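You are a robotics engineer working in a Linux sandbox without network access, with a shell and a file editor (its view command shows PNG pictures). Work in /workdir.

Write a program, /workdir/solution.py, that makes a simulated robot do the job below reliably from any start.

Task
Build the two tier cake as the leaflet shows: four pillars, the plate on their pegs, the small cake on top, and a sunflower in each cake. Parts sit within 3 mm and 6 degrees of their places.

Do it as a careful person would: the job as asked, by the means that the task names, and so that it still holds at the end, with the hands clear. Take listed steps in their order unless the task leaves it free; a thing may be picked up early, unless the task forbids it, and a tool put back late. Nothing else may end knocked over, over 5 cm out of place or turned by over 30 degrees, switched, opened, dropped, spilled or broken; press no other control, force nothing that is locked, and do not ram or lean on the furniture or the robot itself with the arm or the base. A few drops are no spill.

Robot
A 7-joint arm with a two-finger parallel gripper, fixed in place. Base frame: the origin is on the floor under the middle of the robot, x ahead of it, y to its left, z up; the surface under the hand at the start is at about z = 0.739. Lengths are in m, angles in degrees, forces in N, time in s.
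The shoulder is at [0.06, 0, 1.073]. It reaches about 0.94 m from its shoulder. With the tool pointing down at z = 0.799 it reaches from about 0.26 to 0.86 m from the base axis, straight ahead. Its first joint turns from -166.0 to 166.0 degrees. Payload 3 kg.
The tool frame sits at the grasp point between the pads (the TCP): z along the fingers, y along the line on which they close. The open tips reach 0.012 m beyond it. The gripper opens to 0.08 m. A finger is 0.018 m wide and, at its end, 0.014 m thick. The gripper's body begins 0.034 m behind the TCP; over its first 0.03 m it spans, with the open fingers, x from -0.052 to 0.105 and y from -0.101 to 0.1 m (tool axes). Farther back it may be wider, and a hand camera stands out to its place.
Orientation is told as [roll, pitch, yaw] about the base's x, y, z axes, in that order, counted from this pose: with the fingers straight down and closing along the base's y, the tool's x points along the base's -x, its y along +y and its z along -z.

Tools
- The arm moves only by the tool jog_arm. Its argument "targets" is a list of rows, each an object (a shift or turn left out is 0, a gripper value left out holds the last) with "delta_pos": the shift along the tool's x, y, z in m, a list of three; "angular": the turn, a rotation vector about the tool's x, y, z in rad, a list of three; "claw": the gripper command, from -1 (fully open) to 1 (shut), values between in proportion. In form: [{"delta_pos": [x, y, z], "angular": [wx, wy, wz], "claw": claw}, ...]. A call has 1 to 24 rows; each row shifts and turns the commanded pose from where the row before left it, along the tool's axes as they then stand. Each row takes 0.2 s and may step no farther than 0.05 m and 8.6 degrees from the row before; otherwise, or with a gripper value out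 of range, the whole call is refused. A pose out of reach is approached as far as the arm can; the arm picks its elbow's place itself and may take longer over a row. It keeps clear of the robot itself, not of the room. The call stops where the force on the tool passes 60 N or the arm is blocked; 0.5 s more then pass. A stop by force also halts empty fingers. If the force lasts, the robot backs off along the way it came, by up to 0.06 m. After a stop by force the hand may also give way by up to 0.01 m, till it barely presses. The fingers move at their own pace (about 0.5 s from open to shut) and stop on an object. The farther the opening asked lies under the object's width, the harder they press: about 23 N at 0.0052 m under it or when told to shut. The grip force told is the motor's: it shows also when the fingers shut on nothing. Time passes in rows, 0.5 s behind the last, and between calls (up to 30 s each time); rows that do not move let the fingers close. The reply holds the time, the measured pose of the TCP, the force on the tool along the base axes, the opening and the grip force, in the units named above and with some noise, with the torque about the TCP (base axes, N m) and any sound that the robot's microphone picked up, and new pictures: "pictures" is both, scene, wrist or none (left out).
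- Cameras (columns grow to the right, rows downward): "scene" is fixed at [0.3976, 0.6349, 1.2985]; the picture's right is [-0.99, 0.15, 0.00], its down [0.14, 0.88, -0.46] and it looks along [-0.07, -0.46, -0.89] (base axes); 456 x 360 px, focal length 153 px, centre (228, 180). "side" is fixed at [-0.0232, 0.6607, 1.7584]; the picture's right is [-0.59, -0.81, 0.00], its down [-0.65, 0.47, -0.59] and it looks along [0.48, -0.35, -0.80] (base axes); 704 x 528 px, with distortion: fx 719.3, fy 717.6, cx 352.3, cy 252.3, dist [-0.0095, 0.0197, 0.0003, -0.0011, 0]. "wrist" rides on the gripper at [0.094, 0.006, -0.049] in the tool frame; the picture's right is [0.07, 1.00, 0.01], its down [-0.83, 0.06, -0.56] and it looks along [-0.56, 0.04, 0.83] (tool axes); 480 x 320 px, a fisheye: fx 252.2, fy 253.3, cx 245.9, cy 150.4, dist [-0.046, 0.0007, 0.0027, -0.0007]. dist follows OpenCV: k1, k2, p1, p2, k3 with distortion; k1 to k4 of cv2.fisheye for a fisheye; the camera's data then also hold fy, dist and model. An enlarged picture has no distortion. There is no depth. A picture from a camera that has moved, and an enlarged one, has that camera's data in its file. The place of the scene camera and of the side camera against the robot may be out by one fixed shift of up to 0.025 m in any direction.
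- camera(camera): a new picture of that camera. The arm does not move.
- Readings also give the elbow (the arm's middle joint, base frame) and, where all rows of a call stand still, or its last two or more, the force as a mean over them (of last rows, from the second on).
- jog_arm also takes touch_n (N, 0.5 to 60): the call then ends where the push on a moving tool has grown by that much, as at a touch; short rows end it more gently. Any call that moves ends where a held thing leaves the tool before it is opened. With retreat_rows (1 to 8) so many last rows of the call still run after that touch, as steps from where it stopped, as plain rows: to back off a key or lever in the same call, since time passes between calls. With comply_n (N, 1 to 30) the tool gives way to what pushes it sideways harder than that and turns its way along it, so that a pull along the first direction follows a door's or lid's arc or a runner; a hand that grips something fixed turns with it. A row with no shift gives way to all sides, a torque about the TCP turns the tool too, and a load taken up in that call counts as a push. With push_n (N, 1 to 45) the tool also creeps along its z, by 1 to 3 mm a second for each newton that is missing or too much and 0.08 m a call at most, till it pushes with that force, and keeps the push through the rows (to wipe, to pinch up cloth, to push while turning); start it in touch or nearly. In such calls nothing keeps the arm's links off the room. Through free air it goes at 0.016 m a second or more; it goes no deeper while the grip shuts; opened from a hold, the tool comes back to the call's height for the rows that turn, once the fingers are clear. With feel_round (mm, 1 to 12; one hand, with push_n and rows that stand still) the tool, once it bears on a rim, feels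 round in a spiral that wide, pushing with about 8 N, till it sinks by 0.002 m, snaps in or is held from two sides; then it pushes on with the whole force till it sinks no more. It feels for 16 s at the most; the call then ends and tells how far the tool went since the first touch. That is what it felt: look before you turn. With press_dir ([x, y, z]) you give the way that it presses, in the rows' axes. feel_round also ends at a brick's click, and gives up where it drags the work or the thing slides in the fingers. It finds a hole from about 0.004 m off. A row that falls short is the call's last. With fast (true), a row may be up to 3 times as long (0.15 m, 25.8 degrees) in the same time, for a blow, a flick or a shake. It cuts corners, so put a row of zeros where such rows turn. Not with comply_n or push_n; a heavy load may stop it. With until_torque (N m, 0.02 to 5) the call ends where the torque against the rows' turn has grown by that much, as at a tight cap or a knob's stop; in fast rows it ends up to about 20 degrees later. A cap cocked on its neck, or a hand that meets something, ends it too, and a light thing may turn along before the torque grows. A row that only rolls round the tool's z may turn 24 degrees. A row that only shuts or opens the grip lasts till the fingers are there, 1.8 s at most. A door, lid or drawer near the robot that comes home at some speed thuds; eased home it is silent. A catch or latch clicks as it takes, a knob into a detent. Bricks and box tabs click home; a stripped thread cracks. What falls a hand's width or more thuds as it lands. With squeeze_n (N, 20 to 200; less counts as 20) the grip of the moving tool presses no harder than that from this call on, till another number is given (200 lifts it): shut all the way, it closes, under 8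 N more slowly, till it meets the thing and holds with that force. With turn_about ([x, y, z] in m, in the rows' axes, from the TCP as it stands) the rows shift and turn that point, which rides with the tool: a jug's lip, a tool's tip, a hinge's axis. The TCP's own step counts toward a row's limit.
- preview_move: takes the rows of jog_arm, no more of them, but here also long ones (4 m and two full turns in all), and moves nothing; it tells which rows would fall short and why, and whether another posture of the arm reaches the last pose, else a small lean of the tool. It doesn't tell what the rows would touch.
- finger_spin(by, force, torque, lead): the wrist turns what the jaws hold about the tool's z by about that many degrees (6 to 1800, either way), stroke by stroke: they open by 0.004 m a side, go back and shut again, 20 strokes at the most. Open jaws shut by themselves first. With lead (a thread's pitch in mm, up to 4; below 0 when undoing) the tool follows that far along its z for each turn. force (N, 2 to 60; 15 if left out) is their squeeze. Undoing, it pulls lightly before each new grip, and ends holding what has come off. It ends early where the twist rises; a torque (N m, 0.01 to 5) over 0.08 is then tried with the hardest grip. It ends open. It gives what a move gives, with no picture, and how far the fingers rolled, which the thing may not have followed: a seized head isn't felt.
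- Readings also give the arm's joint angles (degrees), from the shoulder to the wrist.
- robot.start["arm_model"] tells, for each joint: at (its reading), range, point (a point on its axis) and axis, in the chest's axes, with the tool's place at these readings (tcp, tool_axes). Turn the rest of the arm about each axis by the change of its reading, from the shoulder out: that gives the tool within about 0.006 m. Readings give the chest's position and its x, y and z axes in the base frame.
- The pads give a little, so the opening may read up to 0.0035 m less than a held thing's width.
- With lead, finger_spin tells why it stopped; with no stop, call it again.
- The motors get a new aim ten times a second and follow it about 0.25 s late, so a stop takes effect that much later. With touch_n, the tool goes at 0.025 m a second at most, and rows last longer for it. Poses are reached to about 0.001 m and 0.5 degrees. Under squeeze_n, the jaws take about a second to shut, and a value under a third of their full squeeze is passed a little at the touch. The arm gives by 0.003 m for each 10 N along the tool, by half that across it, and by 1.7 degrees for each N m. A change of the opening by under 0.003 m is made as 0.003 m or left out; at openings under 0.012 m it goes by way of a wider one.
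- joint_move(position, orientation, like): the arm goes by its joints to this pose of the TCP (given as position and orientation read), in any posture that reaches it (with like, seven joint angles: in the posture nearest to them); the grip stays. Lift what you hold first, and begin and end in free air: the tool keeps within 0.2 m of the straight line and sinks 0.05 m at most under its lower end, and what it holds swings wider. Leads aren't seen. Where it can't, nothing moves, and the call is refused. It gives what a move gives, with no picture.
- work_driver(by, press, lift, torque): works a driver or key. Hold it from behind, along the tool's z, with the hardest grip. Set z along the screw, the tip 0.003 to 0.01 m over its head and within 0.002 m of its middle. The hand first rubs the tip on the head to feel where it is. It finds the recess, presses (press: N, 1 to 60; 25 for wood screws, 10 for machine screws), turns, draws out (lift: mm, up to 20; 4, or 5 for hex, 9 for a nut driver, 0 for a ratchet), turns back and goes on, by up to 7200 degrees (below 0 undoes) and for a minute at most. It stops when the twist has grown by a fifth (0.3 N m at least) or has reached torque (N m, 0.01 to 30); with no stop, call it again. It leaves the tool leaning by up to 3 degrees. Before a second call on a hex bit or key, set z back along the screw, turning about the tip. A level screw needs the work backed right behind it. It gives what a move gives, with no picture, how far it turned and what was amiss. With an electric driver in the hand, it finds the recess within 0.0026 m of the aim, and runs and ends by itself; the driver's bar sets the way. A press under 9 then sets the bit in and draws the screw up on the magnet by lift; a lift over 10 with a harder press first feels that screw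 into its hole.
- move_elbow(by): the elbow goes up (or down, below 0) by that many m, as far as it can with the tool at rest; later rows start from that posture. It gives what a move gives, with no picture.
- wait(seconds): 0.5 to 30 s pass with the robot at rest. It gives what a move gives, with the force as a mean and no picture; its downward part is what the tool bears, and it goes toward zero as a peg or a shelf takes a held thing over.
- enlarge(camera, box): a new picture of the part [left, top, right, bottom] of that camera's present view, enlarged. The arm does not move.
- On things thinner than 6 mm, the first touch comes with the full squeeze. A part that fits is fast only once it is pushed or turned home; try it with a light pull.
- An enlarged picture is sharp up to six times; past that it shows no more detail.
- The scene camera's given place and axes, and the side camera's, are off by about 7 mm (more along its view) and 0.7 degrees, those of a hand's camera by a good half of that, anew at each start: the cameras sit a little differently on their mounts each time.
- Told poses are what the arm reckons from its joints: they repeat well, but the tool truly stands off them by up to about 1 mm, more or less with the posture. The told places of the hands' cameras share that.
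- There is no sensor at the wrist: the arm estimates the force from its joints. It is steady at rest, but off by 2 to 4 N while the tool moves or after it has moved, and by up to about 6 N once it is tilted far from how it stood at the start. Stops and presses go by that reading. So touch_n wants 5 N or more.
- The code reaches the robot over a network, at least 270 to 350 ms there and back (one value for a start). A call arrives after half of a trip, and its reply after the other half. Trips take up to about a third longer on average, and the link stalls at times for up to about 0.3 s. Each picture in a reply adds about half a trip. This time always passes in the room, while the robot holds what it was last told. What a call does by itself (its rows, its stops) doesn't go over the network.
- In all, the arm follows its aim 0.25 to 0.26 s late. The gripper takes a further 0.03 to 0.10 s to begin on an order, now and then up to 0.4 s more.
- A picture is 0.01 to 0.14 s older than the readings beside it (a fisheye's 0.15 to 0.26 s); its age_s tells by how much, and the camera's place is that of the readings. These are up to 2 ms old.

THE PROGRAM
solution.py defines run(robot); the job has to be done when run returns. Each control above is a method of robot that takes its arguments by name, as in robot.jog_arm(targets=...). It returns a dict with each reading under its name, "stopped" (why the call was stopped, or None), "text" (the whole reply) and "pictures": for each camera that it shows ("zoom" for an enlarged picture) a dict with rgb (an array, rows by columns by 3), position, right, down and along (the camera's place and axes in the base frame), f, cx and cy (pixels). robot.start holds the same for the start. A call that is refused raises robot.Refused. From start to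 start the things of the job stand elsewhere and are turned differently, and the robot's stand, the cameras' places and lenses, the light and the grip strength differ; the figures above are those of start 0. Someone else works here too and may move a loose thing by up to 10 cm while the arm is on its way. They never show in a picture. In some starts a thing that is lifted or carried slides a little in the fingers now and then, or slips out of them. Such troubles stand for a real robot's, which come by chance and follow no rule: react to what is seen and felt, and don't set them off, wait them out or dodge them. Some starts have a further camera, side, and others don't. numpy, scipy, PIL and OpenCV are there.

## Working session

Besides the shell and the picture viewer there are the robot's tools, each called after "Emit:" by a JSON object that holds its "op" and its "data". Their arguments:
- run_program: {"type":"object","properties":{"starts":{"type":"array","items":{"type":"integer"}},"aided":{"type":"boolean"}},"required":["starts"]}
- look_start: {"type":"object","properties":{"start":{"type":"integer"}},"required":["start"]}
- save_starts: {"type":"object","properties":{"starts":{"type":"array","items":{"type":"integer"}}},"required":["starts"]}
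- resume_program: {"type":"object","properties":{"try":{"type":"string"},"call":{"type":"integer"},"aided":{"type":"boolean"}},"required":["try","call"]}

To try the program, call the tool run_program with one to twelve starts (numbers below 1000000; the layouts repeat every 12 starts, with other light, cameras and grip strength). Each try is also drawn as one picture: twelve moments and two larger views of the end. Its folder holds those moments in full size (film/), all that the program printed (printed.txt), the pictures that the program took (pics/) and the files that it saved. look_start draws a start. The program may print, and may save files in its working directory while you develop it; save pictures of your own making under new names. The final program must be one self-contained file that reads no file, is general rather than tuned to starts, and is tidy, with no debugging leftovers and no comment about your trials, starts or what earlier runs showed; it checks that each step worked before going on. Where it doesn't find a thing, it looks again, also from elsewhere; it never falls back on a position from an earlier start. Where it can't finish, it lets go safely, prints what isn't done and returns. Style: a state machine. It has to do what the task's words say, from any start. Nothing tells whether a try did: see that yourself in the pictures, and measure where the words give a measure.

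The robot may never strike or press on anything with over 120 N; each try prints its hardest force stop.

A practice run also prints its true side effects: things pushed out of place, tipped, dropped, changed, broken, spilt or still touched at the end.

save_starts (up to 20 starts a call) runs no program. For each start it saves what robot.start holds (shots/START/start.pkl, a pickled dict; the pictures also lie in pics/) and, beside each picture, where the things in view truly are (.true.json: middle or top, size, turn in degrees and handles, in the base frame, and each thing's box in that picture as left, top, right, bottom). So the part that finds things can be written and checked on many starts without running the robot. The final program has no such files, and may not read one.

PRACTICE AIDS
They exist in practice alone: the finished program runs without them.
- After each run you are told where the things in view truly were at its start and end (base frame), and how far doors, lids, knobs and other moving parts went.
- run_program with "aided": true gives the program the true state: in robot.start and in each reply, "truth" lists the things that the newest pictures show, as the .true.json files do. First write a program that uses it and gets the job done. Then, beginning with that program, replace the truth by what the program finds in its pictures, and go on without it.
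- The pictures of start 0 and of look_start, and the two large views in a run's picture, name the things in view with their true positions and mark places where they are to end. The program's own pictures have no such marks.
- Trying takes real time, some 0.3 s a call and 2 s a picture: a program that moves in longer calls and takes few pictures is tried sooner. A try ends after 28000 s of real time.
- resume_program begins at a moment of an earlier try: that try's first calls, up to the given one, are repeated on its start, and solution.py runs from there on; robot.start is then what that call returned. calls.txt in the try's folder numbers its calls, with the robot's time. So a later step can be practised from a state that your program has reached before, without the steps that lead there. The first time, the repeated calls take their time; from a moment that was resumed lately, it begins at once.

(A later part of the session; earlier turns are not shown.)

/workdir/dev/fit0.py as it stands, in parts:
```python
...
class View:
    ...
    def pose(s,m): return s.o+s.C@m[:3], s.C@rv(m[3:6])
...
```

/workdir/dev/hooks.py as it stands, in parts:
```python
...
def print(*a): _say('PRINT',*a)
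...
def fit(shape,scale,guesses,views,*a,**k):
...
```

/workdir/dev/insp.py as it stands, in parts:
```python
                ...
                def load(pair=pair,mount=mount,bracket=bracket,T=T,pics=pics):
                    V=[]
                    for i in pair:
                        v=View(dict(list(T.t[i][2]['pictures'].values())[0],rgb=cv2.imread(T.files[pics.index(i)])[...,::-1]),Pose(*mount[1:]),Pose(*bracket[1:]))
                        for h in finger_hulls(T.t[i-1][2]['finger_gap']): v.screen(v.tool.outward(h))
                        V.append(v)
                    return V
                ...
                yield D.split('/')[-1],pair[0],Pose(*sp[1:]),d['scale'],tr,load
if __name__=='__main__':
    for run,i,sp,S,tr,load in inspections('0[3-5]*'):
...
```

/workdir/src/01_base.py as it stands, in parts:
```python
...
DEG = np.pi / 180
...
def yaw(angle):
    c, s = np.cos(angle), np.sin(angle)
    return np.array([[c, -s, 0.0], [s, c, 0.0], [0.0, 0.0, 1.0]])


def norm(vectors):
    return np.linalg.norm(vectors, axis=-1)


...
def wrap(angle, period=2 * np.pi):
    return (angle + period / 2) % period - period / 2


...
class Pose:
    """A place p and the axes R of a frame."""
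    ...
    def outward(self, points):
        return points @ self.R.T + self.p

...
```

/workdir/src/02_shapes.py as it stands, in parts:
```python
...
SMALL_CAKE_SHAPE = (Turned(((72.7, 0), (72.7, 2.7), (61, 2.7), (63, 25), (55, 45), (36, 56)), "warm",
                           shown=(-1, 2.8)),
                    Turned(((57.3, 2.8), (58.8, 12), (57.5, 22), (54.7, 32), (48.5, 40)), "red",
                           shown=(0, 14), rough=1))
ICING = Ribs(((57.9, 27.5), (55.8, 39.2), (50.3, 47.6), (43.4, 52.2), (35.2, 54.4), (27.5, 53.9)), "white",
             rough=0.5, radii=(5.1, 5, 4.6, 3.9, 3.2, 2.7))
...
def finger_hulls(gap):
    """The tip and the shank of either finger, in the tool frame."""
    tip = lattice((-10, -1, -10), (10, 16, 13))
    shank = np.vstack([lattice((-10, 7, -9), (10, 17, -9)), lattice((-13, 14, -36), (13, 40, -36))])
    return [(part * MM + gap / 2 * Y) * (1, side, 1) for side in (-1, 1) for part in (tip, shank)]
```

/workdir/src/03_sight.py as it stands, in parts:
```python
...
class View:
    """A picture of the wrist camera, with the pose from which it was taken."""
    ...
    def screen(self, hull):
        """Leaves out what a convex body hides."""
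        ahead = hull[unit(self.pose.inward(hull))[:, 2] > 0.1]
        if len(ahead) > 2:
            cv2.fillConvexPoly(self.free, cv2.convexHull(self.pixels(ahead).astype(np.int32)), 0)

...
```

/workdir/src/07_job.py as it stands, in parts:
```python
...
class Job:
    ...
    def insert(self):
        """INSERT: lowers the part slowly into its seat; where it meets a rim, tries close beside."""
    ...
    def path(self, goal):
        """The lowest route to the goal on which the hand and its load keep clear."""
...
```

```bash
cd /workdir && cat src/03_sight.py; cat dev/replay.py; cat tools/show.py
```

```text
# ---------------------------------------------------------------------------------- outline fits

class View:
    """A picture of the wrist camera, with the pose from which it was taken."""

    def __init__(self, picture, mount, bracket):
        axes = np.array([picture["right"], picture["down"], picture["along"]], float).T
        self.told = Pose(picture["position"], Rotation.from_matrix(axes).as_matrix())
        self.pose = self.told @ mount
        self.tool = self.told @ bracket.inverse()
        self.lens = Lens(picture)
        self.rgb = np.asarray(picture["rgb"], np.float32)
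        self.free = np.zeros(self.rgb.shape[:2], np.uint8)
        self.free[3:-3, 3:-3] = 1
        self.squash = 0.0       # by what share a soft thing shows narrower than it is
        self.jaws = self.tool   # the frame along whose y it is squashed
        self.cache = {}

    def pixels(self, points):
        squashed = points - self.squash * self.jaws.inward(points)[..., 1:2] * self.jaws.R[:, 1]
        return self.lens.pixels(self.pose.inward(squashed))

    def screen(self, hull):
        """Leaves out what a convex body hides."""
        ahead = hull[unit(self.pose.inward(hull))[:, 2] > 0.1]
        if len(ahead) > 2:
            cv2.fillConvexPoly(self.free, cv2.convexHull(self.pixels(ahead).astype(np.int32)), 0)

    def at(self, image, pixels):
        rows, columns = self.free.shape
        whole = np.rint(pixels).astype(int)
        return image[whole[..., 1].clip(0, rows - 1), whole[..., 0].clip(0, columns - 1)]

    def tint(self, name):
        if name not in self.cache:
            smooth = cv2.GaussianBlur(self.rgb, (0, 0), 0.8)
            self.cache[name] = TINTS[name](*np.moveaxis(np.log(smooth + 40), 2, 0))
        return self.cache[name]

    def slopes(self, name, blur):
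        """The height of the tint's steps along the columns and the rows."""
        if (name, blur) not in self.cache:
            down, right = np.gradient(cv2.GaussianBlur(self.tint(name), (0, 0), blur))
            self.cache[name, blur] = np.dstack([right, down]) * (2.5 * blur * self.free[..., None])
        return self.cache[name, blur]


class Lens:
    def __init__(self, picture):
        self.focal = np.array([picture["f"], picture.get("fy") or picture["f"]], float)
        self.centre = np.array([picture["cx"], picture["cy"]]) - 0.5
        self.fisheye = picture["dist"] if picture.get("model") == "fisheye" else None
        self.size = np.array(np.shape(picture["rgb"])[1::-1])

    def pixels(self, points):
        if self.fisheye is None:
            return self.centre + self.focal * points[..., :2] / np.maximum(points[..., 2:], 1e-3)
        angle = np.minimum(np.arctan2(norm(points[..., :2]), points[..., 2]), 1.4)
        bent = angle * np.polyval([*self.fisheye[::-1], 1], angle ** 2)
        return self.centre + self.focal * unit(points[..., :2]) * bent[..., None]


class Trace:
    """The outline of one solid as it should show in one view."""
    CONTRAST = 0.12

    def __init__(self, solid, pose, scale, view):
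        points, normals = solid.outline(pose.inward(view.pose.p) / scale)
        self.solid, self.view = solid, view
        self.points, self.normals = pose.outward(points * scale), normals @ pose.R.T
        self.pixels = view.pixels(self.points)
        self.per_mm = view.pixels(self.points + MM * self.normals) - self.pixels

    def votes(self, shifts, blur):
        """How much of the outline meets an edge, for each shift in the picture."""
        blur = max(1, round(blur * (1 + self.solid.rough / 2)))
        slopes = self.view.at(self.view.slopes(self.solid.tint, blur), self.pixels[::2] + shifts[:, None])
        normals = unit(self.per_mm[::2])
        across = -(slopes * normals).sum(2)
        across = np.maximum(across, -self.solid.contrary * across)
        along = slopes[..., 0] * normals[:, 1] - slopes[..., 1] * normals[:, 0]
        return np.tanh(np.maximum(across - abs(along), 0) / (3 * self.CONTRAST)).sum(1)

    def find_edges(self, shift, window):
        """Notes how far outside each visible point the edge lies (mm), and how sure it is."""
        seen = self.view.at(self.view.free, self.pixels + shift) > 0
        self.points, self.normals = self.points[seen], self.normals[seen]
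        self.pixels, self.per_mm = self.pixels[seen], self.per_mm[seen]
        self.misses = self.sure = np.zeros(0)
        if not seen.any():
            return self
        step = 0.5 / norm(self.per_mm).mean()
        half = int((window + self.solid.rough) / step) + 2
        offsets = np.arange(-half - 8, half + 9) * step
        probes = (self.pixels + shift)[:, None] + self.per_mm[:, None] * offsets[:, None]
        tints = ndimage.map_coordinates(self.view.tint(self.solid.tint),
                                        [probes[..., 1], probes[..., 0]], order=1, mode="nearest")
        fall = -10 * ndimage.gaussian_filter1d(tints, 2.5, order=1)[:, 7:-7]
        fall = np.maximum(fall, -self.solid.contrary * fall)
        rows, peak = np.arange(len(fall)), fall[:, 1:-1].argmax(1) + 1
        before, top, after = fall[rows, peak - 1], fall[rows, peak], fall[rows, peak + 1]
        between = np.clip(0.5 * (after - before) / (2 * top - before - after + 1e-9), -1, 1)
        self.misses = (peak - 1 - half + between) * step + self.per_mm @ shift / norm(self.per_mm) ** 2
        self.sure = np.clip(top / self.CONTRAST - 0.3, 0, 1) * (top >= np.maximum(before, after))
        return self

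    def jacobian(self, frame):
        """How far (mm) the points move outward as the thing shifts (mm) and turns (degrees)."""
        normals = self.normals @ frame.R
        return np.hstack([normals, np.cross(frame.inward(self.points), normals) * DEG / MM])


def nudged(pose, frame, step):
    """The pose after a shift (mm) and turn (degrees) in the given frame."""
    return frame @ Pose(step[:3] * MM, rotation(step[3:6] * DEG)) @ frame.inverse() @ pose


def best_shift(shape, pose, scale, view, within):
    """The shift in the picture, up to so many mm, at which the outline fits best, and its score."""
    per_mm = view.lens.focal[0] * MM / max(view.pose.inward(pose.p)[2], 0.05)
    step = max(0.8, within / 14)
    offsets = np.arange(-(within // step), within // step + 1) * step * per_mm
    shifts = np.stack(np.meshgrid(offsets, offsets), axis=-1).reshape(-1, 2)
    traces = [Trace(solid, pose, scale, view) for solid in shape]
    votes = sum(trace.votes(shifts, 0.7 * step * per_mm) for trace in traces)
    return shifts[votes.argmax()], 2 * votes.max() / sum(len(trace.points) + 1 for trace in traces)


def robust_step(traces, jacobian, drift, spread, window):
    """One least squares step that ignores stray edges; each kind of outline may show a bit fat."""
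    profiles = list(dict.fromkeys(trace.solid.profile for trace in traces))
    kinds = np.concatenate([np.full(len(t.misses), profiles.index(t.solid.profile)) for t in traces])
    rough = np.concatenate([np.full(len(t.misses), t.solid.rough) for t in traces])
    misses = np.concatenate([trace.misses for trace in traces])
    weights = np.concatenate([trace.sure for trace in traces]) / (0.4 + 0.4 * rough) ** 2
    rows = np.hstack([jacobian, np.eye(len(profiles))[kinds]])
    stiffness = np.r_[spread, np.full(len(profiles), 0.15)] ** -2.0
    pull = stiffness * np.r_[drift, np.zeros(len(profiles))]
    trust = 1.0
    for softness in (2, 1, 0.5, 0.3, 0.2, 0.2, 0.2, 0.2):
        weighted = rows.T * (weights * trust)
        step = np.linalg.solve(weighted @ rows + np.diag(stiffness), weighted @ misses - pull)
        trust = 1 / (1 + ((misses - rows @ step) / (softness * window + rough)) ** 2)
    return step[:len(drift)]


@dataclass
class Fit:
    pose: Pose
    quality: float   # the share of the visible outline that lies on an edge
    traces: list

    @property
    def error(self):
        return np.minimum(abs(np.concatenate([[1.0]] + [trace.misses for trace in self.traces])), 0.6).mean()


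def agreement(traces):
    hits = sum((t.sure * (abs(t.misses) < 0.6 + t.solid.rough)).sum() for t in traces)
    return hits / (sum(len(trace.misses) for trace in traces) + 5)


def fit(shape, scale, guesses, views, spread, within, frame=None):
    """Fits a shape to the views, starting from the most promising of the guessed poses.

    spread: how far the pose may lie off the guess (mm and degrees), in the axes of frame.
    within: how far (mm) to search for the outline in each view.
    Of several views each may slip a little, since the arm does not know its pose exactly.
    """
    starts = [(guess, [best_shift(shape, guess, scale, view, within) for view in views])
              for guess in guesses]
    starts.sort(key=lambda start: -sum(score for _, score in start[1]))
    spread = np.r_[spread, np.full(3 * len(views), 0.6 if len(views) > 1 else 0.01)]
    fits = []
    for pose, found in starts[:3]:
        shifts, drift = [shift for shift, _ in found], np.zeros(len(spread))
        pivot = frame or Pose(pose.p)
        for window in (2.5, 2.0, 1.5, 1.0, 0.8, None):
            traces = [Trace(solid, pose.shifted(slip * MM), scale, view).find_edges(shift, window or 2.0)
                      for view, shift, slip in zip(views, shifts, drift[6:].reshape(-1, 3)) for solid in shape]
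            if window:
                jacobian = np.vstack([np.c_[t.jacobian(pivot), np.kron([t.view is v for v in views], t.normals)]
                                      for t in traces])
                step = robust_step(traces, jacobian, drift, spread, window)
                pose, drift, shifts = nudged(pose, pivot, step), drift + step, np.zeros((len(views), 2))
        fits.append(Fit(pose, agreement(traces), traces))
    return max(fits, key=lambda one: one.quality)


def calibrate(views, cake, scale, mount):
    """Finds the large cake's pose, the kit's scale and the camera's error on its bracket together."""
    shifts = [best_shift(LARGE_CAKE, cake, scale, view, 10)[0] for view in views]
    spread = [50, 50, 15, 0.1, 0.1, 20, 3, 3, 7, 0.5, 0.5, 0.5, 4]
    for window in (3.0, 2.5, 2.0, 1.5, 1.0, 0.8, 0.8):
        traces = [Trace(solid, cake, scale, view).find_edges(shift, window)
                  for view, shift in zip(views, shifts) for solid in LARGE_CAKE]
        pivot = Pose(cake.p)
        jacobian = np.vstack([np.c_[t.jacobian(pivot), -t.jacobian(t.view.pose),
                                    ((t.points - cake.p) * t.normals).sum(1) / MM / 100] for t in traces])
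        drift = np.r_[0, 0, 0, swing(UP, cake.axis) / DEG,
                      mount.p / MM, rotation_vector(mount.R) / DEG, 100 * (scale - 1)]
        step = robust_step(traces, jacobian, drift, spread, window)
        cake, mount = nudged(cake, pivot, step), mount @ nudged(Pose(), Pose(), step[6:])
        scale, shifts = scale * (1 + step[12] / 100), np.zeros((len(views), 2))
        for view in views:
            view.pose = view.told @ mount
    traces = [Trace(solid, cake, scale, view).find_edges(np.zeros(2), 2.0)
              for view in views for solid in LARGE_CAKE]
    return Fit(cake, agreement(traces), traces), scale, mount


def turned_to_marks(pose, scale, views, tint, count, rings):
    """The pose, turned about its axis so that x points at one of so many evenly spaced marks."""
    samples = 720 // count
    points = pose.outward(np.array([r * circle(count * samples) + z * UP for r, z in rings]) * MM * scale)
    tints = np.array([view.at(view.tint(tint), view.pixels(points)) for view in views])
    folded = ndimage.gaussian_filter1d(tints.reshape(-1, samples).mean(0), 7, mode="wrap")
    return pose @ Pose(R=yaw(2 * np.pi * folded.argmax() / (count * samples)))


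def measured_icing(pose, scale, view):
    """The small cake's icing, with each strand at the angle at which it shows."""
    rings = np.array([r * circle(1440) + z * UP for r, z in ICING.profile[-3:]])
    tints = view.at(view.tint(ICING.tint), view.pixels(pose.outward(rings * MM * scale)))
    iced = tints > (np.percentile(tints, 30) + np.percentile(tints, 85)) / 2
    share = ndimage.gaussian_filter1d(iced.mean(0), 18, mode="wrap")
    peaks = (share == ndimage.maximum_filter1d(share, 120, mode="wrap")) & (share > 0.3)
    return replace(ICING, angles=tuple(np.flatnonzero(peaks) * 2 * np.pi / len(share)))
"""replay(folder, onfit, code=None): runs a try's program again on its recorded replies"""
import pickle, glob, cv2, sys, types, numpy as np
class Tape:
    offline_tape=True
    class Refused(Exception): pass
    def __init__(s,D):
        s.t=pickle.load(open(D+'/tape.pkl','rb')); s.i=0; s.start=s.t[0][2]
        s.files=[f for f in sorted(glob.glob(D+'/pics/*.png'),key=lambda f:int(f.split('/')[-1].split('_')[0])) if '/000_' not in f]; s.k=0; s.last=s.start
    def __getattr__(s,n):
        def call(**k):
            pic=n in('camera','enlarge')
            if s.i+1>=len(s.t): raise StopIteration
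            while n=='wait' and s.i+2<len(s.t) and s.t[s.i+1][0] in('jog_arm','preview_move','joint_move'): s.i+=1
            if not pic and s.t[s.i+1][0]!=n: return s.last if n!='preview_move' else {'text':''}
            s.i+=1
            while pic and s.t[s.i][0] not in('camera','enlarge'):
                s.i+=1
                if s.i>=len(s.t): raise StopIteration
            r=s.t[s.i][2]
            if 'position' in r: s.last=r
            r=dict(r,pictures={a:dict(p) for a,p in r['pictures'].items()})
            for p in r['pictures'].values(): p['rgb']=cv2.imread(s.files[s.k])[...,::-1]; s.k+=1
            return r
        return call
def current(): return ''.join(open(f).read() for f in sorted(glob.glob('/workdir/src/*.py')))+open('/workdir/dev/hooks.py').read()
def module(code):
    m=types.ModuleType('sol'); sys.modules['sol']=m; exec(compile(code,'sol','exec'),m.__dict__); return m
def replay(D,onfit=None,code=None,prep=None):
    m=module(code or open(D+'/solution.py').read())
    if onfit: m._ONFIT.append(onfit)
    if prep: prep(m)
    m.run(Tape(D)); return m
# show.py run:fit,fit,... run:fit ...  -> /tmp/a.png
import sys; sys.path.insert(0,'/workdir/dev'); exec(open('/workdir/dev/lib.py').read())
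from replay import *
ims=[]
for a in sys.argv[1:]:
    D,ns=a.split(':'); ns=[int(n) for n in ns.split(',')]
    def on(n,who,F,args,k):
        if n in ns:
            for v in args[3]: im=draw(v,F.traces); cv2.putText(im,f'{D} {n} {who} {F.quality:.2f}',(5,20),0,.6,(0,255,0),2); ims.append(im)
        if n>=max(ns): raise StopIteration
    replay('/workdir/runs/'+D,on)
n=min(4,len(ims)) if len(ims)!=6 else 3; sheet(ims,n,min(720,1520//n))
```

```bash
cd /workdir && cat > tools/heldtrue.py <<'E'
import glob,sys,re,pickle,numpy as np
from scipy.spatial.transform import Rotation as Ro
FD=np.diag([-1.,1,-1])
for D in sorted(glob.glob('/workdir/runs/'+sys.argv[1]+'_*')):
    try: T=pickle.load(open(D+'/tape.pkl','rb'))
    except Exception: continue
    o='';st='';call=0
    for l in open(D+'/log.txt'):
        if 'STATE' in l:
            st=' '.join(l.split()[3:-2])
            if 'STATE pick' in l and st.startswith('small'): o+=' |'
        m=re.search(r' #(\d+) ',l)
        if m: call=int(m.group(1))
        m=re.search(r'held \[(.*?)\] axis \[(.*?)\].* q (\S+) (\d+)/',l)
        if m and st.startswith('small'):
            p=np.array(m.group(1).split(),float)/1e3; a=np.radians(np.array(m.group(2).split(),float)); a=np.r_[a,-np.sqrt(1-a@a)]
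            r=T[call][2]; R=Ro.from_euler('xyz',r['orientation'],degrees=True).as_matrix()@FD
            t=[t for t in T[call+1][2].get('truth') or [] if t['name'].startswith('red')]
            if not t: o+=' ?'; continue
            t=t[0]; mid=R@(p+a*.028)+r['position']; e=(mid-t['centre'])*1e3
            o+='  %2.0f/%-2d(%+.0f %+.0f %+.0f)q%s%s'%(np.degrees(np.arccos((R@a)[2])),t['tilt'],*(e@R),m.group(3)[2:],'*' if int(m.group(4))>5 else ' ')
    if o: print(D[-3:],o[:200])
E
python tools/heldtrue.py '0[45][067]'
```

```text
t73  |   7/7 (+0 +0 -0)q88    1/1 (-1 -0 -1)q89    0/1 (-0 -0 -1)q89    0/1 (+0 -0 -1)q88 
t74  |   2/2 (-1 -1 +1)q96    4/3 (-1 -1 +1)q94    0/1 (-1 -1 +1)q94    1/1 (-1 -1 +1)q92 
t78  |   5/1 (-2 -1 +1)q83    1/4 (-2 -1 +2)q77    0/3 (-1 -1 +1)q79    1/3 (-1 -1 +1)q80 
t80  |   8/7 (+0 -1 -2)q87    0/1 (-0 -0 -1)q91    1/1 (+0 -0 -2)q92    3/3 (+0 -0 -2)q91 
t81  |   1/2 (-7 +8 +2)q56*   3/3 (-8 +8 +4)q57    1/1 (-8 +9 +3)q55*   1/1 (-8 +9 +3)q54*
t83  | |   1/1 (+0 +1 +0)q82    1/1 (+0 +1 -1)q82    0/2 (+0 +0 -1)q83    2/3 (+0 +0 -1)q83 
t84  |   8/6 (-1 -0 +3)q71    3/4 (+0 +0 +1)q86    1/2 (+1 +0 +1)q86    0/3 (-0 +0 +2)q86 
t85  |   4/1 (-0 +2 -2)q81    3/2 (+0 -0 -1)q89    0/1 (+1 -0 -1)q89    0/1 (-0 +0 -1)q88 
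t86  |   7/3 (+2 -0 -3)q80    4/3 (+3 -1 -4)q80    0/5 (+2 -1 -4)q82    0/5 (+2 -0 -5)q81 
t87  |   3/0 (-1 +2 +0)q75    1/2 (-0 +2 -0)q76    1/3 (-1 +2 -0)q75    0/3 (-1 +2 -0)q73 
t88  |   1/0 (-1 -0 -0)q91    1/0 (-1 -0 +0)q91    0/1 (-1 -1 +0)q91    0/1 (-1 -0 -0)q90 
t89  | |  10/6 (+4 -0 -7)q66*   1/7 (+5 -1 -8)q65    1/9 (+4 -2 -7)q62   10/12(+5 +1 -8)q68  |  13/1 (+1 +2 +11)q46  |  26/1 (-10 +9 -9)q50*   7/26(-8 +11 -10)q56*  35/31(-8 +8 -6)q41*  22/18(-7 +8 -6)q46
t90  |   4/2 (-1 -2 +2)q76    5/1 (-1 -1 +2)q79    2/5 (-0 -1 +1)q80    0/3 (-1 -1 +1)q80 
t91  |   5/0 (+0 -1 -2)q88    1/4 (+1 -1 -2)q94    1/5 (+1 -2 -1)q92    0/5 (+1 -1 -2)q93 
t92  |   3/1 (-1 -2 -2)q69    3/2 (-1 -2 -2)q83    0/2 (-1 -2 -1)q78    1/1 (-1 -1 -2)q78 
t93  |   2/2 (+0 +3 +2)q89    1/3 (-1 +3 +2)q83    0/4 (-0 +3 +2)q84    4/3 (-1 +5 +4)q73 
t94  |   6/3 (-2 -1 +1)q72    2/2 (-1 -1 -0)q75    1/4 (-0 -2 -1)q74    1/3 (-0 +1 -0)q93 
t95  |   3/3 (-0 +1 -0)q85    6/8 (-0 +1 -1)q89*   1/2 (-1 +1 -1)q89    0/2 (-1 +1 -1)q89 
t96  |   4/0 (+1 +2 -1)q78    3/1 (+1 +2 -1)q82    1/3 (+1 +2 -2)q84    1/2 (+1 +1 -1)q87 
t98  |   1/0 (-1 -1 +2)q95    1/1 (-1 -1 +1)q92    1/1 (-1 -1 +2)q93    1/1 (-0 -1 +1)q91 
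t99  |   4/1 (-2 +2 -1)q77    3/1 (-1 +2 -1)q80    1/2 (-2 +2 +0)q80    1/1 (-2 +2 +1)q77 
100  |   7/1 (-1 -3 +3)q76    1/7 (-1 -2 +4)q75    0/7 (-2 -2 +4)q76    1/7 (-2 -3 +4)q75 
101  |   5/1 (-0 +2 -5)q79    1/4 (+0 +2 -5)q81    1/4 (+1 +1 -5)q81    3/3 (-0 +0 -3)q83 
102  |   6/2 (-1 -2 +2)q80    1/3 (-1 -1 +1)q80    1/4 (-1 -1 +1)q79    1/3 (-1 -1 -0)q78 
103  |   6/1 (+2 -1 -2)q88    1/6 (+2 -1 -3)q90    1/7 (+2 -1 -3)q90    3/5 (+2 +1 -1)q88 
104  |   4/2 (+1 +0 -3)q81    1/3 (+1 +0 -3)q88    0/2 (+1 +0 -4)q89 
105  |   1/2 (-1 +4 +2)q86    0/2 (-1 +3 +1)q85    1/2 (-0 +3 +2)q85    0/3 (-0 +3 +1)q85 
106  |   2/0 (-1 -0 +2)q76    2/2 (-1 -1 +2)q84    0/1 (-1 -0 +3)q82    0/1 (-1 -0 +3)q80 
107  |   3/2 (-0 -2 -1)q83 
108  |   3/1 (+0 +1 -1)q88    0/2 (+1 -0 -2)q88    0/2 (+1 -1 -2)q88    0/3 (+1 -0 -3)q87 
109  |   4/2 (+0 -0 -2)q90    1/3 (+1 -1 -3)q93    2/1 (+1 -2 -2)q91 
110  |   3/3 (-1 -4 +3)q78    1/1 (-1 -3 +2)q80    0/2 (-1 -3 +2)q79    2/2 (-0 -2 -1)q94 
111  |   9/9 (-1 +1 +1)q89*   1/1 (-1 +1 +0)q89    0/1 (-1 +0 +0)q88    4/3 (+0 +1 -1)q91 
112  |   4/2 (-1 -2 +0)q76    2/4 (-1 -3 +1)q74    1/4 (-1 -3 +2)q72    0/4 (-2 -3 +2)q73 
113  |   4/1 (+0 +2 -3)q78    1/4 (+1 +2 -4)q86    1/3 (+1 +2 -3)q86 
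114  | |   2/1 (-1 +1 +1)q83    2/1 (-1 +1 +2)q84    1/3 (-1 +1 +2)q83    0/2 (-1 +1 +1)q82 
115  |   7/1 (+2 -3 -4)q76    1/7 (+2 -3 -4)q79    0/8 (+2 -2 -4)q79    6/5 (+3 +1 -1)q85 
116  |   6/0 (-6 -8 -1)q60    2/5 (-5 -8 -4)q59    0/7 (-6 -8 -2)q58    1/7 (-5 -8 -3)q60 
117  | |   6/6 (-1 +1 -2)q85    4/2 (+0 +0 -6)q72    3/3 (-1 +1 -2)q76*   2/2 (-1 +2 -1)q74 
118  |   7/6 (-1 +0 +2)q77    1/2 (-0 +2 +2)q90    0/1 (-0 +1 +1)q94    0/1 (-0 +1 +2)q93 
119  |   7/6 (-1 +3 -1)q86  |   4/1 (+1 -1 -3)q86    3/4 (+0 +0 -1)q86    1/1 (+1 +0 -0)q86    2/3 (+1 +0 -0)q87 
120  |   5/1 (+2 +1 -3)q79    3/1 (+1 -1 -2)q86    0/4 (+1 -1 -1)q87    1/4 (+2 -1 -2)q87 
121  |   7/1 (-5 +6 -1)q57   18/4 (-0 +1 +11)q56*   7/14(+2 +0 +16)q59  | | |   7/2 (-6 -0 +1)q55*   7/11(-6 +0 +1)q49    8/10(-5 +0 +1)q51 
122  |   3/1 (+0 -2 +1)q83    1/2 (-0 -2 +2)q80    0/2 (+0 -2 +2)q80    1/2 (+0 -2 +2)q81 
123  |   6/2 (-0 +3 -3)q73    3/3 (+0 +2 -4)q72    2/5 (-0 +4 -4)q69    5/5 (+1 +2 -2)q82 
```

```bash
cd /workdir && python - <<'E'
import pickle,numpy as np,re
for D in ['057_start121','057_start116','040_start81','057_start115','056_start100','050_start98','057_start112']:
    T=pickle.load(open(f'runs/{D}/tape.pkl','rb')); o=[];last=None
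    for i,(nm,k,r) in enumerate(T):
        if 'orientation' in r: ori=r['orientation'];g=r['finger_gap']
        for t in r.get('truth') or []:
            if t['name'].startswith('red') and t['size']!=last:
                last=t['size']; o.append('%d %s y%d/%d g%.0f'%(i,(np.array(last)*1e3).astype(int),t['yaw'],ori[2],g*1e3))
    print(D,' | '.join(o[:9]))
E
grep -h 'held .*fit' runs/057_start116/log.txt | grep -v 'sq 0.000' | cut -c1-160 | sed -n 5,6p;  grep -h 'held .*fit' runs/057_start115/log.txt | grep -v 'sq 0.000' | cut -c1-160 | sed -n 5,6p
```

```text
057_start121 0 [142 142  55] y147/0 g80
057_start116 0 [142 142  55] y180/0 g80
040_start81 0 [141 141  55] y-56/0 g80
057_start115 0 [152 152  59] y-80/0 g80
056_start100 0 [142 142  55] y-24/0 g80
050_start98 0 [148 148  58] y-146/0 g80
057_start112 0 [142 142  55] y-24/0 g80
 644.3   held [-7.12 20.35 35.13] axis [ 5.52 12.04] tcp in part [-10.07 -26.31  31.18] err 0.44 fit113 sq 0.135 q 0.60 2/12
 659.7   held [-6.99 20.48 32.95] axis [ 7.48 12.03] tcp in part [ -9.18 -26.16  29.1 ] err 0.43 fit126 sq 0.136 q 0.59 2/12
 746.4   held [-2.29 26.94 32.2 ] axis [ 7.44 13.87] tcp in part [-31.56   7.85  23.66] err 0.34 fit118 sq 0.131 q 0.76 2/6
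 761.6   held [-2.19 27.42 31.52] axis [ 8.24 13.25] tcp in part [-31.71   7.44  23.24] err 0.33 fit125 sq 0.136 q 0.79 2/6
```

```bash
cd /workdir && cat dev/lib.py | head -40; (time python tools/show.py 057_start116:113 057_start115:118 057_start121:123,140) 2>&1 | grep real
```

```text
import glob, pickle, sys, time, os
for _f in sorted(glob.glob('/workdir/src/*.py')): exec(compile(open(_f).read(),_f,'exec'))
np.set_printoptions(precision=2,suppress=True,linewidth=200)
def load(f,mount=Pose()):
    p=pickle.load(open(f,'rb')); v=View(p,mount,Pose()); v.tool=Pose(p['tool_p'],p['tool_R']); v.truth=p.get('truth'); return v
def draw(view,traces):
    im=view.rgb[...,::-1].astype(np.uint8).copy(); im[view.free==0]//=2
    for t in traces:
        if t.view is not view: continue
        for q,m,s in zip(t.pixels,t.misses,t.sure):
            cv2.circle(im,tuple(int(x) for x in np.round(q*16)),20,(255,0,255) if s>.5 and abs(m)<.6+t.solid.rough else (0,0,255) if s>.5 else (255,128,0),-1,cv2.LINE_AA,4)
    return im
def sheet(ims,n=4,w=400,out='/tmp/a.png'):
    ims=[cv2.resize(i,(w,int(w*i.shape[0]/i.shape[1])),interpolation=cv2.INTER_AREA) for i in ims]
    h=max(i.shape[0] for i in ims); ims=[np.pad(i,((0,h-i.shape[0]),(0,0),(0,0))) for i in ims]
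    ims+=[0*ims[0]]*(-len(ims)%n)
    cv2.imwrite(out,np.vstack([np.hstack(ims[i:i+n]) for i in range(0,len(ims),n)]))
def report(F):
    d={}
    for t in F.traces: d.setdefault(t.solid.profile[0],[]).append(t)
    return f"q {F.quality:.2f} p {F.pose.p*1e3} tilt {swing(UP,F.pose.axis)[:2]/DEG} hd {F.pose.heading/DEG:.1f} "+' '.join(f"{k}:{agreement(v):.2f}/{np.median(np.concatenate([t.misses[t.sure>.5] for t in v]+[[0]])):.2f}" for k,v in d.items())
def tune(F,S):
    d={}
    for t in F.traces: d.setdefault(t.solid.profile,[]).append(t)
    for prof,ts in d.items():
        A=[];b=[]
        pr=np.array(prof,float)
        for t in ts:
            fr=F.pose@Pose(t.solid.at.p*S,t.solid.at.R); k=t.sure>.6
            P=fr.inward(t.points[k])/S*1e3; N=t.normals[k]@fr.R; r=norm(P[:,:2]); nr=(N[:,:2]*P[:,:2]).sum(1)/r
            j=norm(np.c_[r,P[:,2]][:,None]-pr).argmin(1); a=np.zeros((len(r),len(pr),2)); a[np.arange(len(r)),j]=np.c_[nr,N[:,2]]
            A.append(a.reshape(len(r),2*len(pr))); b.append(t.misses[k]/S)
        A=np.vstack(A); b=np.concatenate(b); w=np.ones(len(b))
        for i in range(20):
            x=np.linalg.solve((A.T*w)@A+.3*np.eye(A.shape[1]),(A.T*w)@b); w=1/(1+((b-A@x)/(.2+ts[0].solid.rough))**2)
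        print('   ',[(round(float(u),2),round(float(v),2),int(n)) for (u,v),n in zip(pr+x.reshape(-1,2),(A[:,::2]!=0).sum(0))],'mad %.2f'%np.median(abs(b-A@x)))
real	1m32.347s
```

View /tmp/a.png

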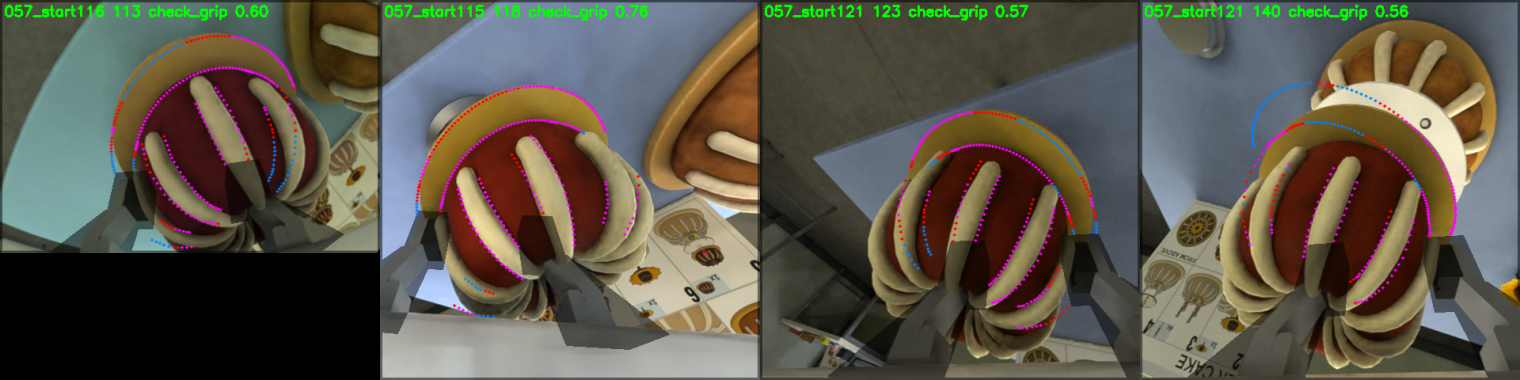

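```bash
cd /workdir && cat > dev/cakeset.py <<'E'
# collects the views of the small cake: in hand (H), at verify (V), at find (F)
import sys,re; sys.path.insert(0,'/workdir/dev')
import glob,pickle,cv2,numpy as np
out=[]
for D in sorted(sum((glob.glob('/workdir/runs/'+p+'_*') for p in sys.argv[1:]),[])):
    try: T=pickle.load(open(D+'/tape.pkl','rb')); S=pickle.load(open(D+'/snap.pkl','rb'))
    except Exception: continue
    files=[f for f in sorted(glob.glob(D+'/pics/*.png'),key=lambda f:int(f.split('/')[-1].split('_')[0])) if '/000_' not in f]
    pics=[i for i,t in enumerate(T) if t[0] in('camera','enlarge')]
    if len(files)!=len(pics): print('skip',D,len(files),len(pics)); continue
    F=dict(zip(pics,files))
    L=[(m.group(1),m.group(2),int(m.group(3))) for m in re.finditer(r'STATE (\w+) (.*) call (\d+)',open(D+'/log.txt').read())]
    for (s,n,a),(s2,_,b) in zip(L,L[1:]):
        if n.startswith('small') and a in S and s in('carry','insert','verify','find','pick'):
            name,d,spots,built,mount,bracket,fix=S[a]; V=[]
            for i in range(a+1,b+1):
                if i in F:
                    r=[t[2] for t in T[:i] if 'finger_gap' in t[2]][-1]
                    V.append(dict(file=F[i],pic=list(T[i][2]['pictures'].values())[0],gap=r['finger_gap'],force=r['gripper_force'],truth=next((t for t in T[i][2].get('truth') or [] if t['name'].startswith('red')),None)))
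            out.append(dict(run=D[-12:],state=s,call=a,d=d,mount=mount,bracket=bracket,views=V))
pickle.dump(out,open('/workdir/dev/cakeset.pkl','wb')); print(len(out))
E
python dev/cakeset.py 040 050 056 057
cat > dev/e31.py <<'E'
exec(open('/workdir/dev/lib.py').read())
C=pickle.load(open('/workdir/dev/cakeset.pkl','rb'))
P=lambda x:Pose(x[1],x[2])
def mkview(c,v):
    p=dict(v['pic'],rgb=cv2.imread(v['file'])[...,::-1]); w=View(p,P(c['mount']),P(c['bracket']))
    for h in finger_hulls(v['gap']): w.screen(w.tool.outward(h))
    return w
if __name__=='__main__' and len(sys.argv)>1 and sys.argv[0].endswith('e31.py'):
  seen=set()
  for c in C:
    if c['state']!='carry' or c['run'] in seen or c['run'].split('start')[1] not in sys.argv[1:]: continue
    seen.add(c['run']); v=c['views'][0]; w=mkview(c,v); S=c['d']['scale']; held=P(c['d']['held']); shape=SMALL_CAKE_SHAPE+(replace(ICING,angles=c['d']['_ang']),)
    t=v['truth']; jy=np.arctan2(w.tool.R[1,1],w.tool.R[0,1]); print(c['run'],'true tilt',t['tilt'],'jaw vs body %.0f'%(wrap(t['yaw']*DEG-jy,np.pi/2)/DEG),'nominal sq %.3f'%(1-(v['gap']+.13e-3*v['force'])/(51e-3*S)))
    g=w.tool@held; g=Pose(np.array(t['centre'])-g.axis*.028*S,g.R); R=[]
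    for ang in range(-45,46,15):
        o=[]
        for w.squash in (.08,.12,.16,.2):
            w.jaws=Pose(g.p,yaw(jy-np.pi/2+ang*DEG)); F=fit(shape,S,[g],[w],[3,3,3,5,5,5],7,Pose(t['centre'])); o.append((F.error,F.quality,w.squash,F.pose.tilt/DEG))
        print('   ',ang,'err %.2f q %.2f sq %.2f tilt %.0f'%min(o))
E
time python dev/e31.py 121 116 81 115 98
```

```text
288
/040_start81 true tilt 2 jaw vs body -19 nominal sq 0.150
    -45 err 0.47 q 0.48 sq 0.20 tilt 6
    -30 err 0.45 q 0.59 sq 0.16 tilt 5
    -15 err 0.37 q 0.82 sq 0.20 tilt 2
    0 err 0.44 q 0.49 sq 0.12 tilt 14
    15 err 0.45 q 0.43 sq 0.08 tilt 13
    30 err 0.42 q 0.45 sq 0.08 tilt 11
    45 err 0.43 q 0.42 sq 0.08 tilt 13
/050_start98 true tilt 0 jaw vs body 26 nominal sq 0.050
    -45 err 0.38 q 0.69 sq 0.12 tilt 11
    -30 err 0.35 q 0.67 sq 0.08 tilt 7
    -15 err 0.33 q 0.73 sq 0.08 tilt 5
    0 err 0.28 q 0.84 sq 0.08 tilt 3
    15 err 0.22 q 0.93 sq 0.12 tilt 1
    30 err 0.38 q 0.80 sq 0.12 tilt 1
    45 err 0.41 q 0.68 sq 0.20 tilt 2
057_start115 true tilt 1 jaw vs body -4 nominal sq 0.131
    -45 err 0.46 q 0.42 sq 0.16 tilt 10
    -30 err 0.47 q 0.40 sq 0.08 tilt 8
    -15 err 0.45 q 0.39 sq 0.12 tilt 9
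    0 err 0.38 q 0.80 sq 0.16 tilt 8
    15 err 0.33 q 0.79 sq 0.12 tilt 2
    30 err 0.37 q 0.79 sq 0.16 tilt 5
    45 err 0.42 q 0.55 sq 0.08 tilt 8
057_start116 true tilt 0 jaw vs body -4 nominal sq 0.135
    -45 err 0.49 q 0.37 sq 0.08 tilt 11
    -30 err 0.50 q 0.27 sq 0.12 tilt 10
    -15 err 0.48 q 0.39 sq 0.08 tilt 11
    0 err 0.46 q 0.43 sq 0.08 tilt 10
    15 err 0.34 q 0.91 sq 0.20 tilt 3
    30 err 0.40 q 0.81 sq 0.20 tilt 2
    45 err 0.46 q 0.49 sq 0.08 tilt 11
057_start121 true tilt 1 jaw vs body 23 nominal sq 0.147
    -45 err 0.47 q 0.51 sq 0.08 tilt 8
    -30 err 0.40 q 0.71 sq 0.20 tilt 2
    -15 err 0.43 q 0.52 sq 0.16 tilt 7
    0 err 0.44 q 0.41 sq 0.20 tilt 13
    15 err 0.47 q 0.37 sq 0.08 tilt 9
    30 err 0.49 q 0.39 sq 0.08 tilt 9
    45 err 0.52 q 0.33 sq 0.08 tilt 7
real	0m5.183s
user	0m5.308s
sys	0m0.068s
```

```bash
cd /workdir && cat > tools/endoff.py <<'E'
import pickle,glob,sys,re,numpy as np
for D in sorted(glob.glob('/workdir/runs/'+sys.argv[1]+'_*')):
    try: T=pickle.load(open(D+'/tape.pkl','rb'))
    except Exception: continue
    L=[(m.group(1),m.group(2),int(m.group(3))) for m in re.finditer(r'STATE (\w+) (.*) call (\d+)',open(D+'/log.txt').read())]
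    G=[];tcp=None;n=0;cl=0
    for (s,nm,a),(s2,_,b) in zip(L,L[1:]):
        if nm.startswith('small') and s in('pick','carry','insert'):
            n+=s=='pick'
            for c,k,r in T[a+1:b+1]:
                if r.get('gripper_force',0)>1: G.append((r['finger_gap']*1e3+.13*r['gripper_force'],r['gripper_force'],s)); tcp=np.array(r['position'])
    last={};first={}
    for c,k,r in T:
        for t in r.get('truth') or []: last[t['name'][:7]]=t
    if not G or 'red vel' not in last: continue
    c,p=last['red vel'],last['white s']; S=c['size'][0]/.1455
    d=(np.array(c['centre'])-p['centre'])*1e3; u=(np.array(p['centre'])-tcp)[:2]; u/=np.linalg.norm(u)
    hold=[g[1] for g in G if g[2]=='carry']
    print(D[-3:],'picks',n,'off %.1f along %+.1f dz %.0f'%(np.hypot(*d[:2]),d[:2]@u,d[2]),'sq %.3f'%(1-min(g[0] for g in G)/51/S),'peak %.0f hold %.1f'%(max(g[1] for g in G),np.median(hold) if hold else 0))
E
python tools/endoff.py '0[45][067]' | sort -k15 -n
```

```text
t74 picks 1 off 2.2 along +2.2 dz 16 sq 0.098 peak 8 hold 3.4
112 picks 1 off 3.2 along +3.2 dz 16 sq 0.178 peak 44 hold 3.6
t73 picks 1 off 2.0 along -1.0 dz 16 sq 0.099 peak 8 hold 4.1
119 picks 2 off 1.0 along +0.8 dz 17 sq 0.170 peak 15 hold 4.4
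104 picks 1 off 1.0 along +0.9 dz 15 sq 0.100 peak 13 hold 4.9
117 picks 2 off 1.0 along +1.0 dz 15 sq 0.172 peak 10 hold 5.2
118 picks 1 off 2.8 along +2.7 dz 16 sq 0.110 peak 12 hold 5.2
t80 picks 1 off 1.0 along +0.7 dz 15 sq 0.168 peak 8 hold 5.5
t86 picks 1 off 1.4 along +0.5 dz 16 sq 0.089 peak 8 hold 5.6
t88 picks 1 off 1.4 along +1.3 dz 16 sq 0.019 peak 8 hold 5.6
t84 picks 1 off 1.0 along +1.0 dz 16 sq 0.097 peak 19 hold 5.8
108 picks 1 off 1.0 along +1.0 dz 16 sq 0.083 peak 9 hold 6.0
109 picks 1 off 2.2 along +2.2 dz 16 sq 0.160 peak 15 hold 6.2
t78 picks 1 off 1.4 along +1.4 dz 16 sq 0.097 peak 7 hold 6.3
t91 picks 1 off 2.2 along +2.2 dz 17 sq 0.085 peak 10 hold 6.3
100 picks 1 off 1.4 along +1.3 dz 16 sq 0.110 peak 12 hold 6.4
t96 picks 1 off 2.2 along +1.6 dz 16 sq 0.090 peak 9 hold 6.6
123 picks 1 off 2.0 along +1.8 dz 17 sq 0.176 peak 26 hold 6.9
t85 picks 1 off 2.0 along -1.1 dz 16 sq 0.111 peak 9 hold 6.9
120 picks 1 off 1.4 along +1.3 dz 16 sq 0.097 peak 14 hold 7.0
t95 picks 1 off 1.4 along +1.4 dz 17 sq 0.072 peak 12 hold 7.0
t81 picks 1 off 1.4 along +1.4 dz 16 sq 0.157 peak 11 hold 7.2
102 picks 1 off 1.4 along +1.4 dz 16 sq 0.152 peak 20 hold 7.5
103 picks 1 off 2.0 along +1.6 dz 17 sq 0.089 peak 8 hold 7.6
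t98 picks 1 off 1.4 along +1.4 dz 16 sq 0.047 peak 10 hold 7.6
115 picks 1 off 1.0 along +0.6 dz 17 sq 0.157 peak 9 hold 7.7
t90 picks 1 off 2.0 along +1.6 dz 16 sq 0.140 peak 10 hold 7.7
t83 picks 2 off 2.2 along +2.0 dz 17 sq 0.080 peak 9 hold 7.9
t93 picks 1 off 2.0 along +2.0 dz 16 sq 0.155 peak 12 hold 8.1
110 picks 1 off 1.4 along +1.4 dz 16 sq 0.139 peak 14 hold 8.2
113 picks 1 off 2.8 along +2.8 dz 16 sq 0.154 peak 45 hold 8.2
105 picks 1 off 1.0 along +1.0 dz 15 sq 0.137 peak 12 hold 8.4
121 picks 4 off 161.3 along +84.4 dz 228 sq 0.173 peak 35 hold 8.5
107 picks 1 off 316.3 along -314.2 dz -150 sq 0.141 peak 15 hold 9.1
t87 picks 1 off 2.2 along +2.2 dz 17 sq 0.070 peak 10 hold 9.1
111 picks 1 off 1.0 along +0.9 dz 17 sq 0.065 peak 11 hold 9.4
t94 picks 1 off 1.4 along +1.3 dz 16 sq 0.143 peak 12 hold 9.4
101 picks 1 off 1.0 along +0.9 dz 16 sq 0.171 peak 11 hold 9.6
106 picks 1 off 1.4 along +1.3 dz 16 sq 0.037 peak 13 hold 10.8
t92 picks 1 off 1.0 along +1.0 dz 15 sq 0.076 peak 21 hold 11.1
114 picks 2 off 1.4 along +1.3 dz 16 sq 0.081 peak 16 hold 12.0
116 picks 1 off 0.0 along +0.0 dz 15 sq 0.134 peak 14 hold 12.2
122 picks 1 off 2.2 along +2.0 dz 16 sq 0.111 peak 14 hold 12.9
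t99 picks 1 off 1.0 along +0.9 dz 17 sq 0.052 peak 18 hold 15.4
t89 picks 8 off 13.6 along +4.6 dz 38 sq 0.233 peak 33 hold 18.4
```

```bash
cd /workdir && cp -r src /tmp/src_057 && cat tools/ed.py && grep -n 'squash\|jaws' src/*.py dev/hooks.py dev/smoke.py | cut -c1-150; cat dev/smoke.py
```

```text
def sub(f,a,b):
    f='/workdir/'+f; s=open(f).read(); assert s.count(a)==1,(f,s.count(a),a[:60]); open(f,'w').write(s.replace(a,b))
def between(f,a,z,b):
    f='/workdir/'+f; s=open(f).read(); assert s.count(a)==1,(f,s.count(a),a[:60]); i=s.index(a); j=s.index(z,i+len(a)) if z else len(s); open(f,'w').write(s[:i]+b+s[j:])
BASE,SHAPES,SIGHT,FIND,ARM,PLAN,JOB=['src/'+n+'.py' for n in '01_base 02_shapes 03_sight 04_find 05_arm 06_plan 07_job'.split()]
src/03_sight.py:15:        self.squash = 0.0       # by what share a soft thing shows narrower than it is
src/03_sight.py:16:        self.jaws = self.tool   # the frame along whose y it is squashed
src/03_sight.py:20:        squashed = points - self.squash * self.jaws.inward(points)[..., 1:2] * self.jaws.R[:, 1]
src/03_sight.py:21:        return self.lens.pixels(self.pose.inward(squashed))
src/05_arm.py:62:    JAW_STEP = 3.2 * MM    # the jaws make no smaller move
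src/05_arm.py:126:        """Sends the jaws to that gap, at their gentle pace, and waits until they stand."""
src/06_plan.py:13:    slack: float          # how much wider the jaws open
src/06_plan.py:122:                view.squash, view.jaws = share, guess @ Pose(R=yaw(angle * DEG))
src/06_plan.py:125:            view.squash = 0.0
src/06_plan.py:150:    squashes = 1 - gap / (kind.width * scale) + np.linspace(-0.03, 0.045, 6) if kind.soft else [0.0]
src/06_plan.py:154:        for view.squash in squashes:
dev/hooks.py:38:    if not views[0].squash: _say('  fit%d'%_NF[0],who,_report(F),'moved',(F.pose.p-guesses[0].p)*1e3)
dev/hooks.py:39:    if who=='check_grip': _GF.append((F.error,_NF[0],views[0].squash,F.quality))
import sys; sys.path.insert(0,'/workdir/dev')
from replay import *
for D in sys.argv[1:]:
    m=replay('/workdir/runs/'+D,code=current())
    print(D,'\n'.join(l[:900] for l in m._LOG if 'PRINT' in l or 'CRASH' in l))
```

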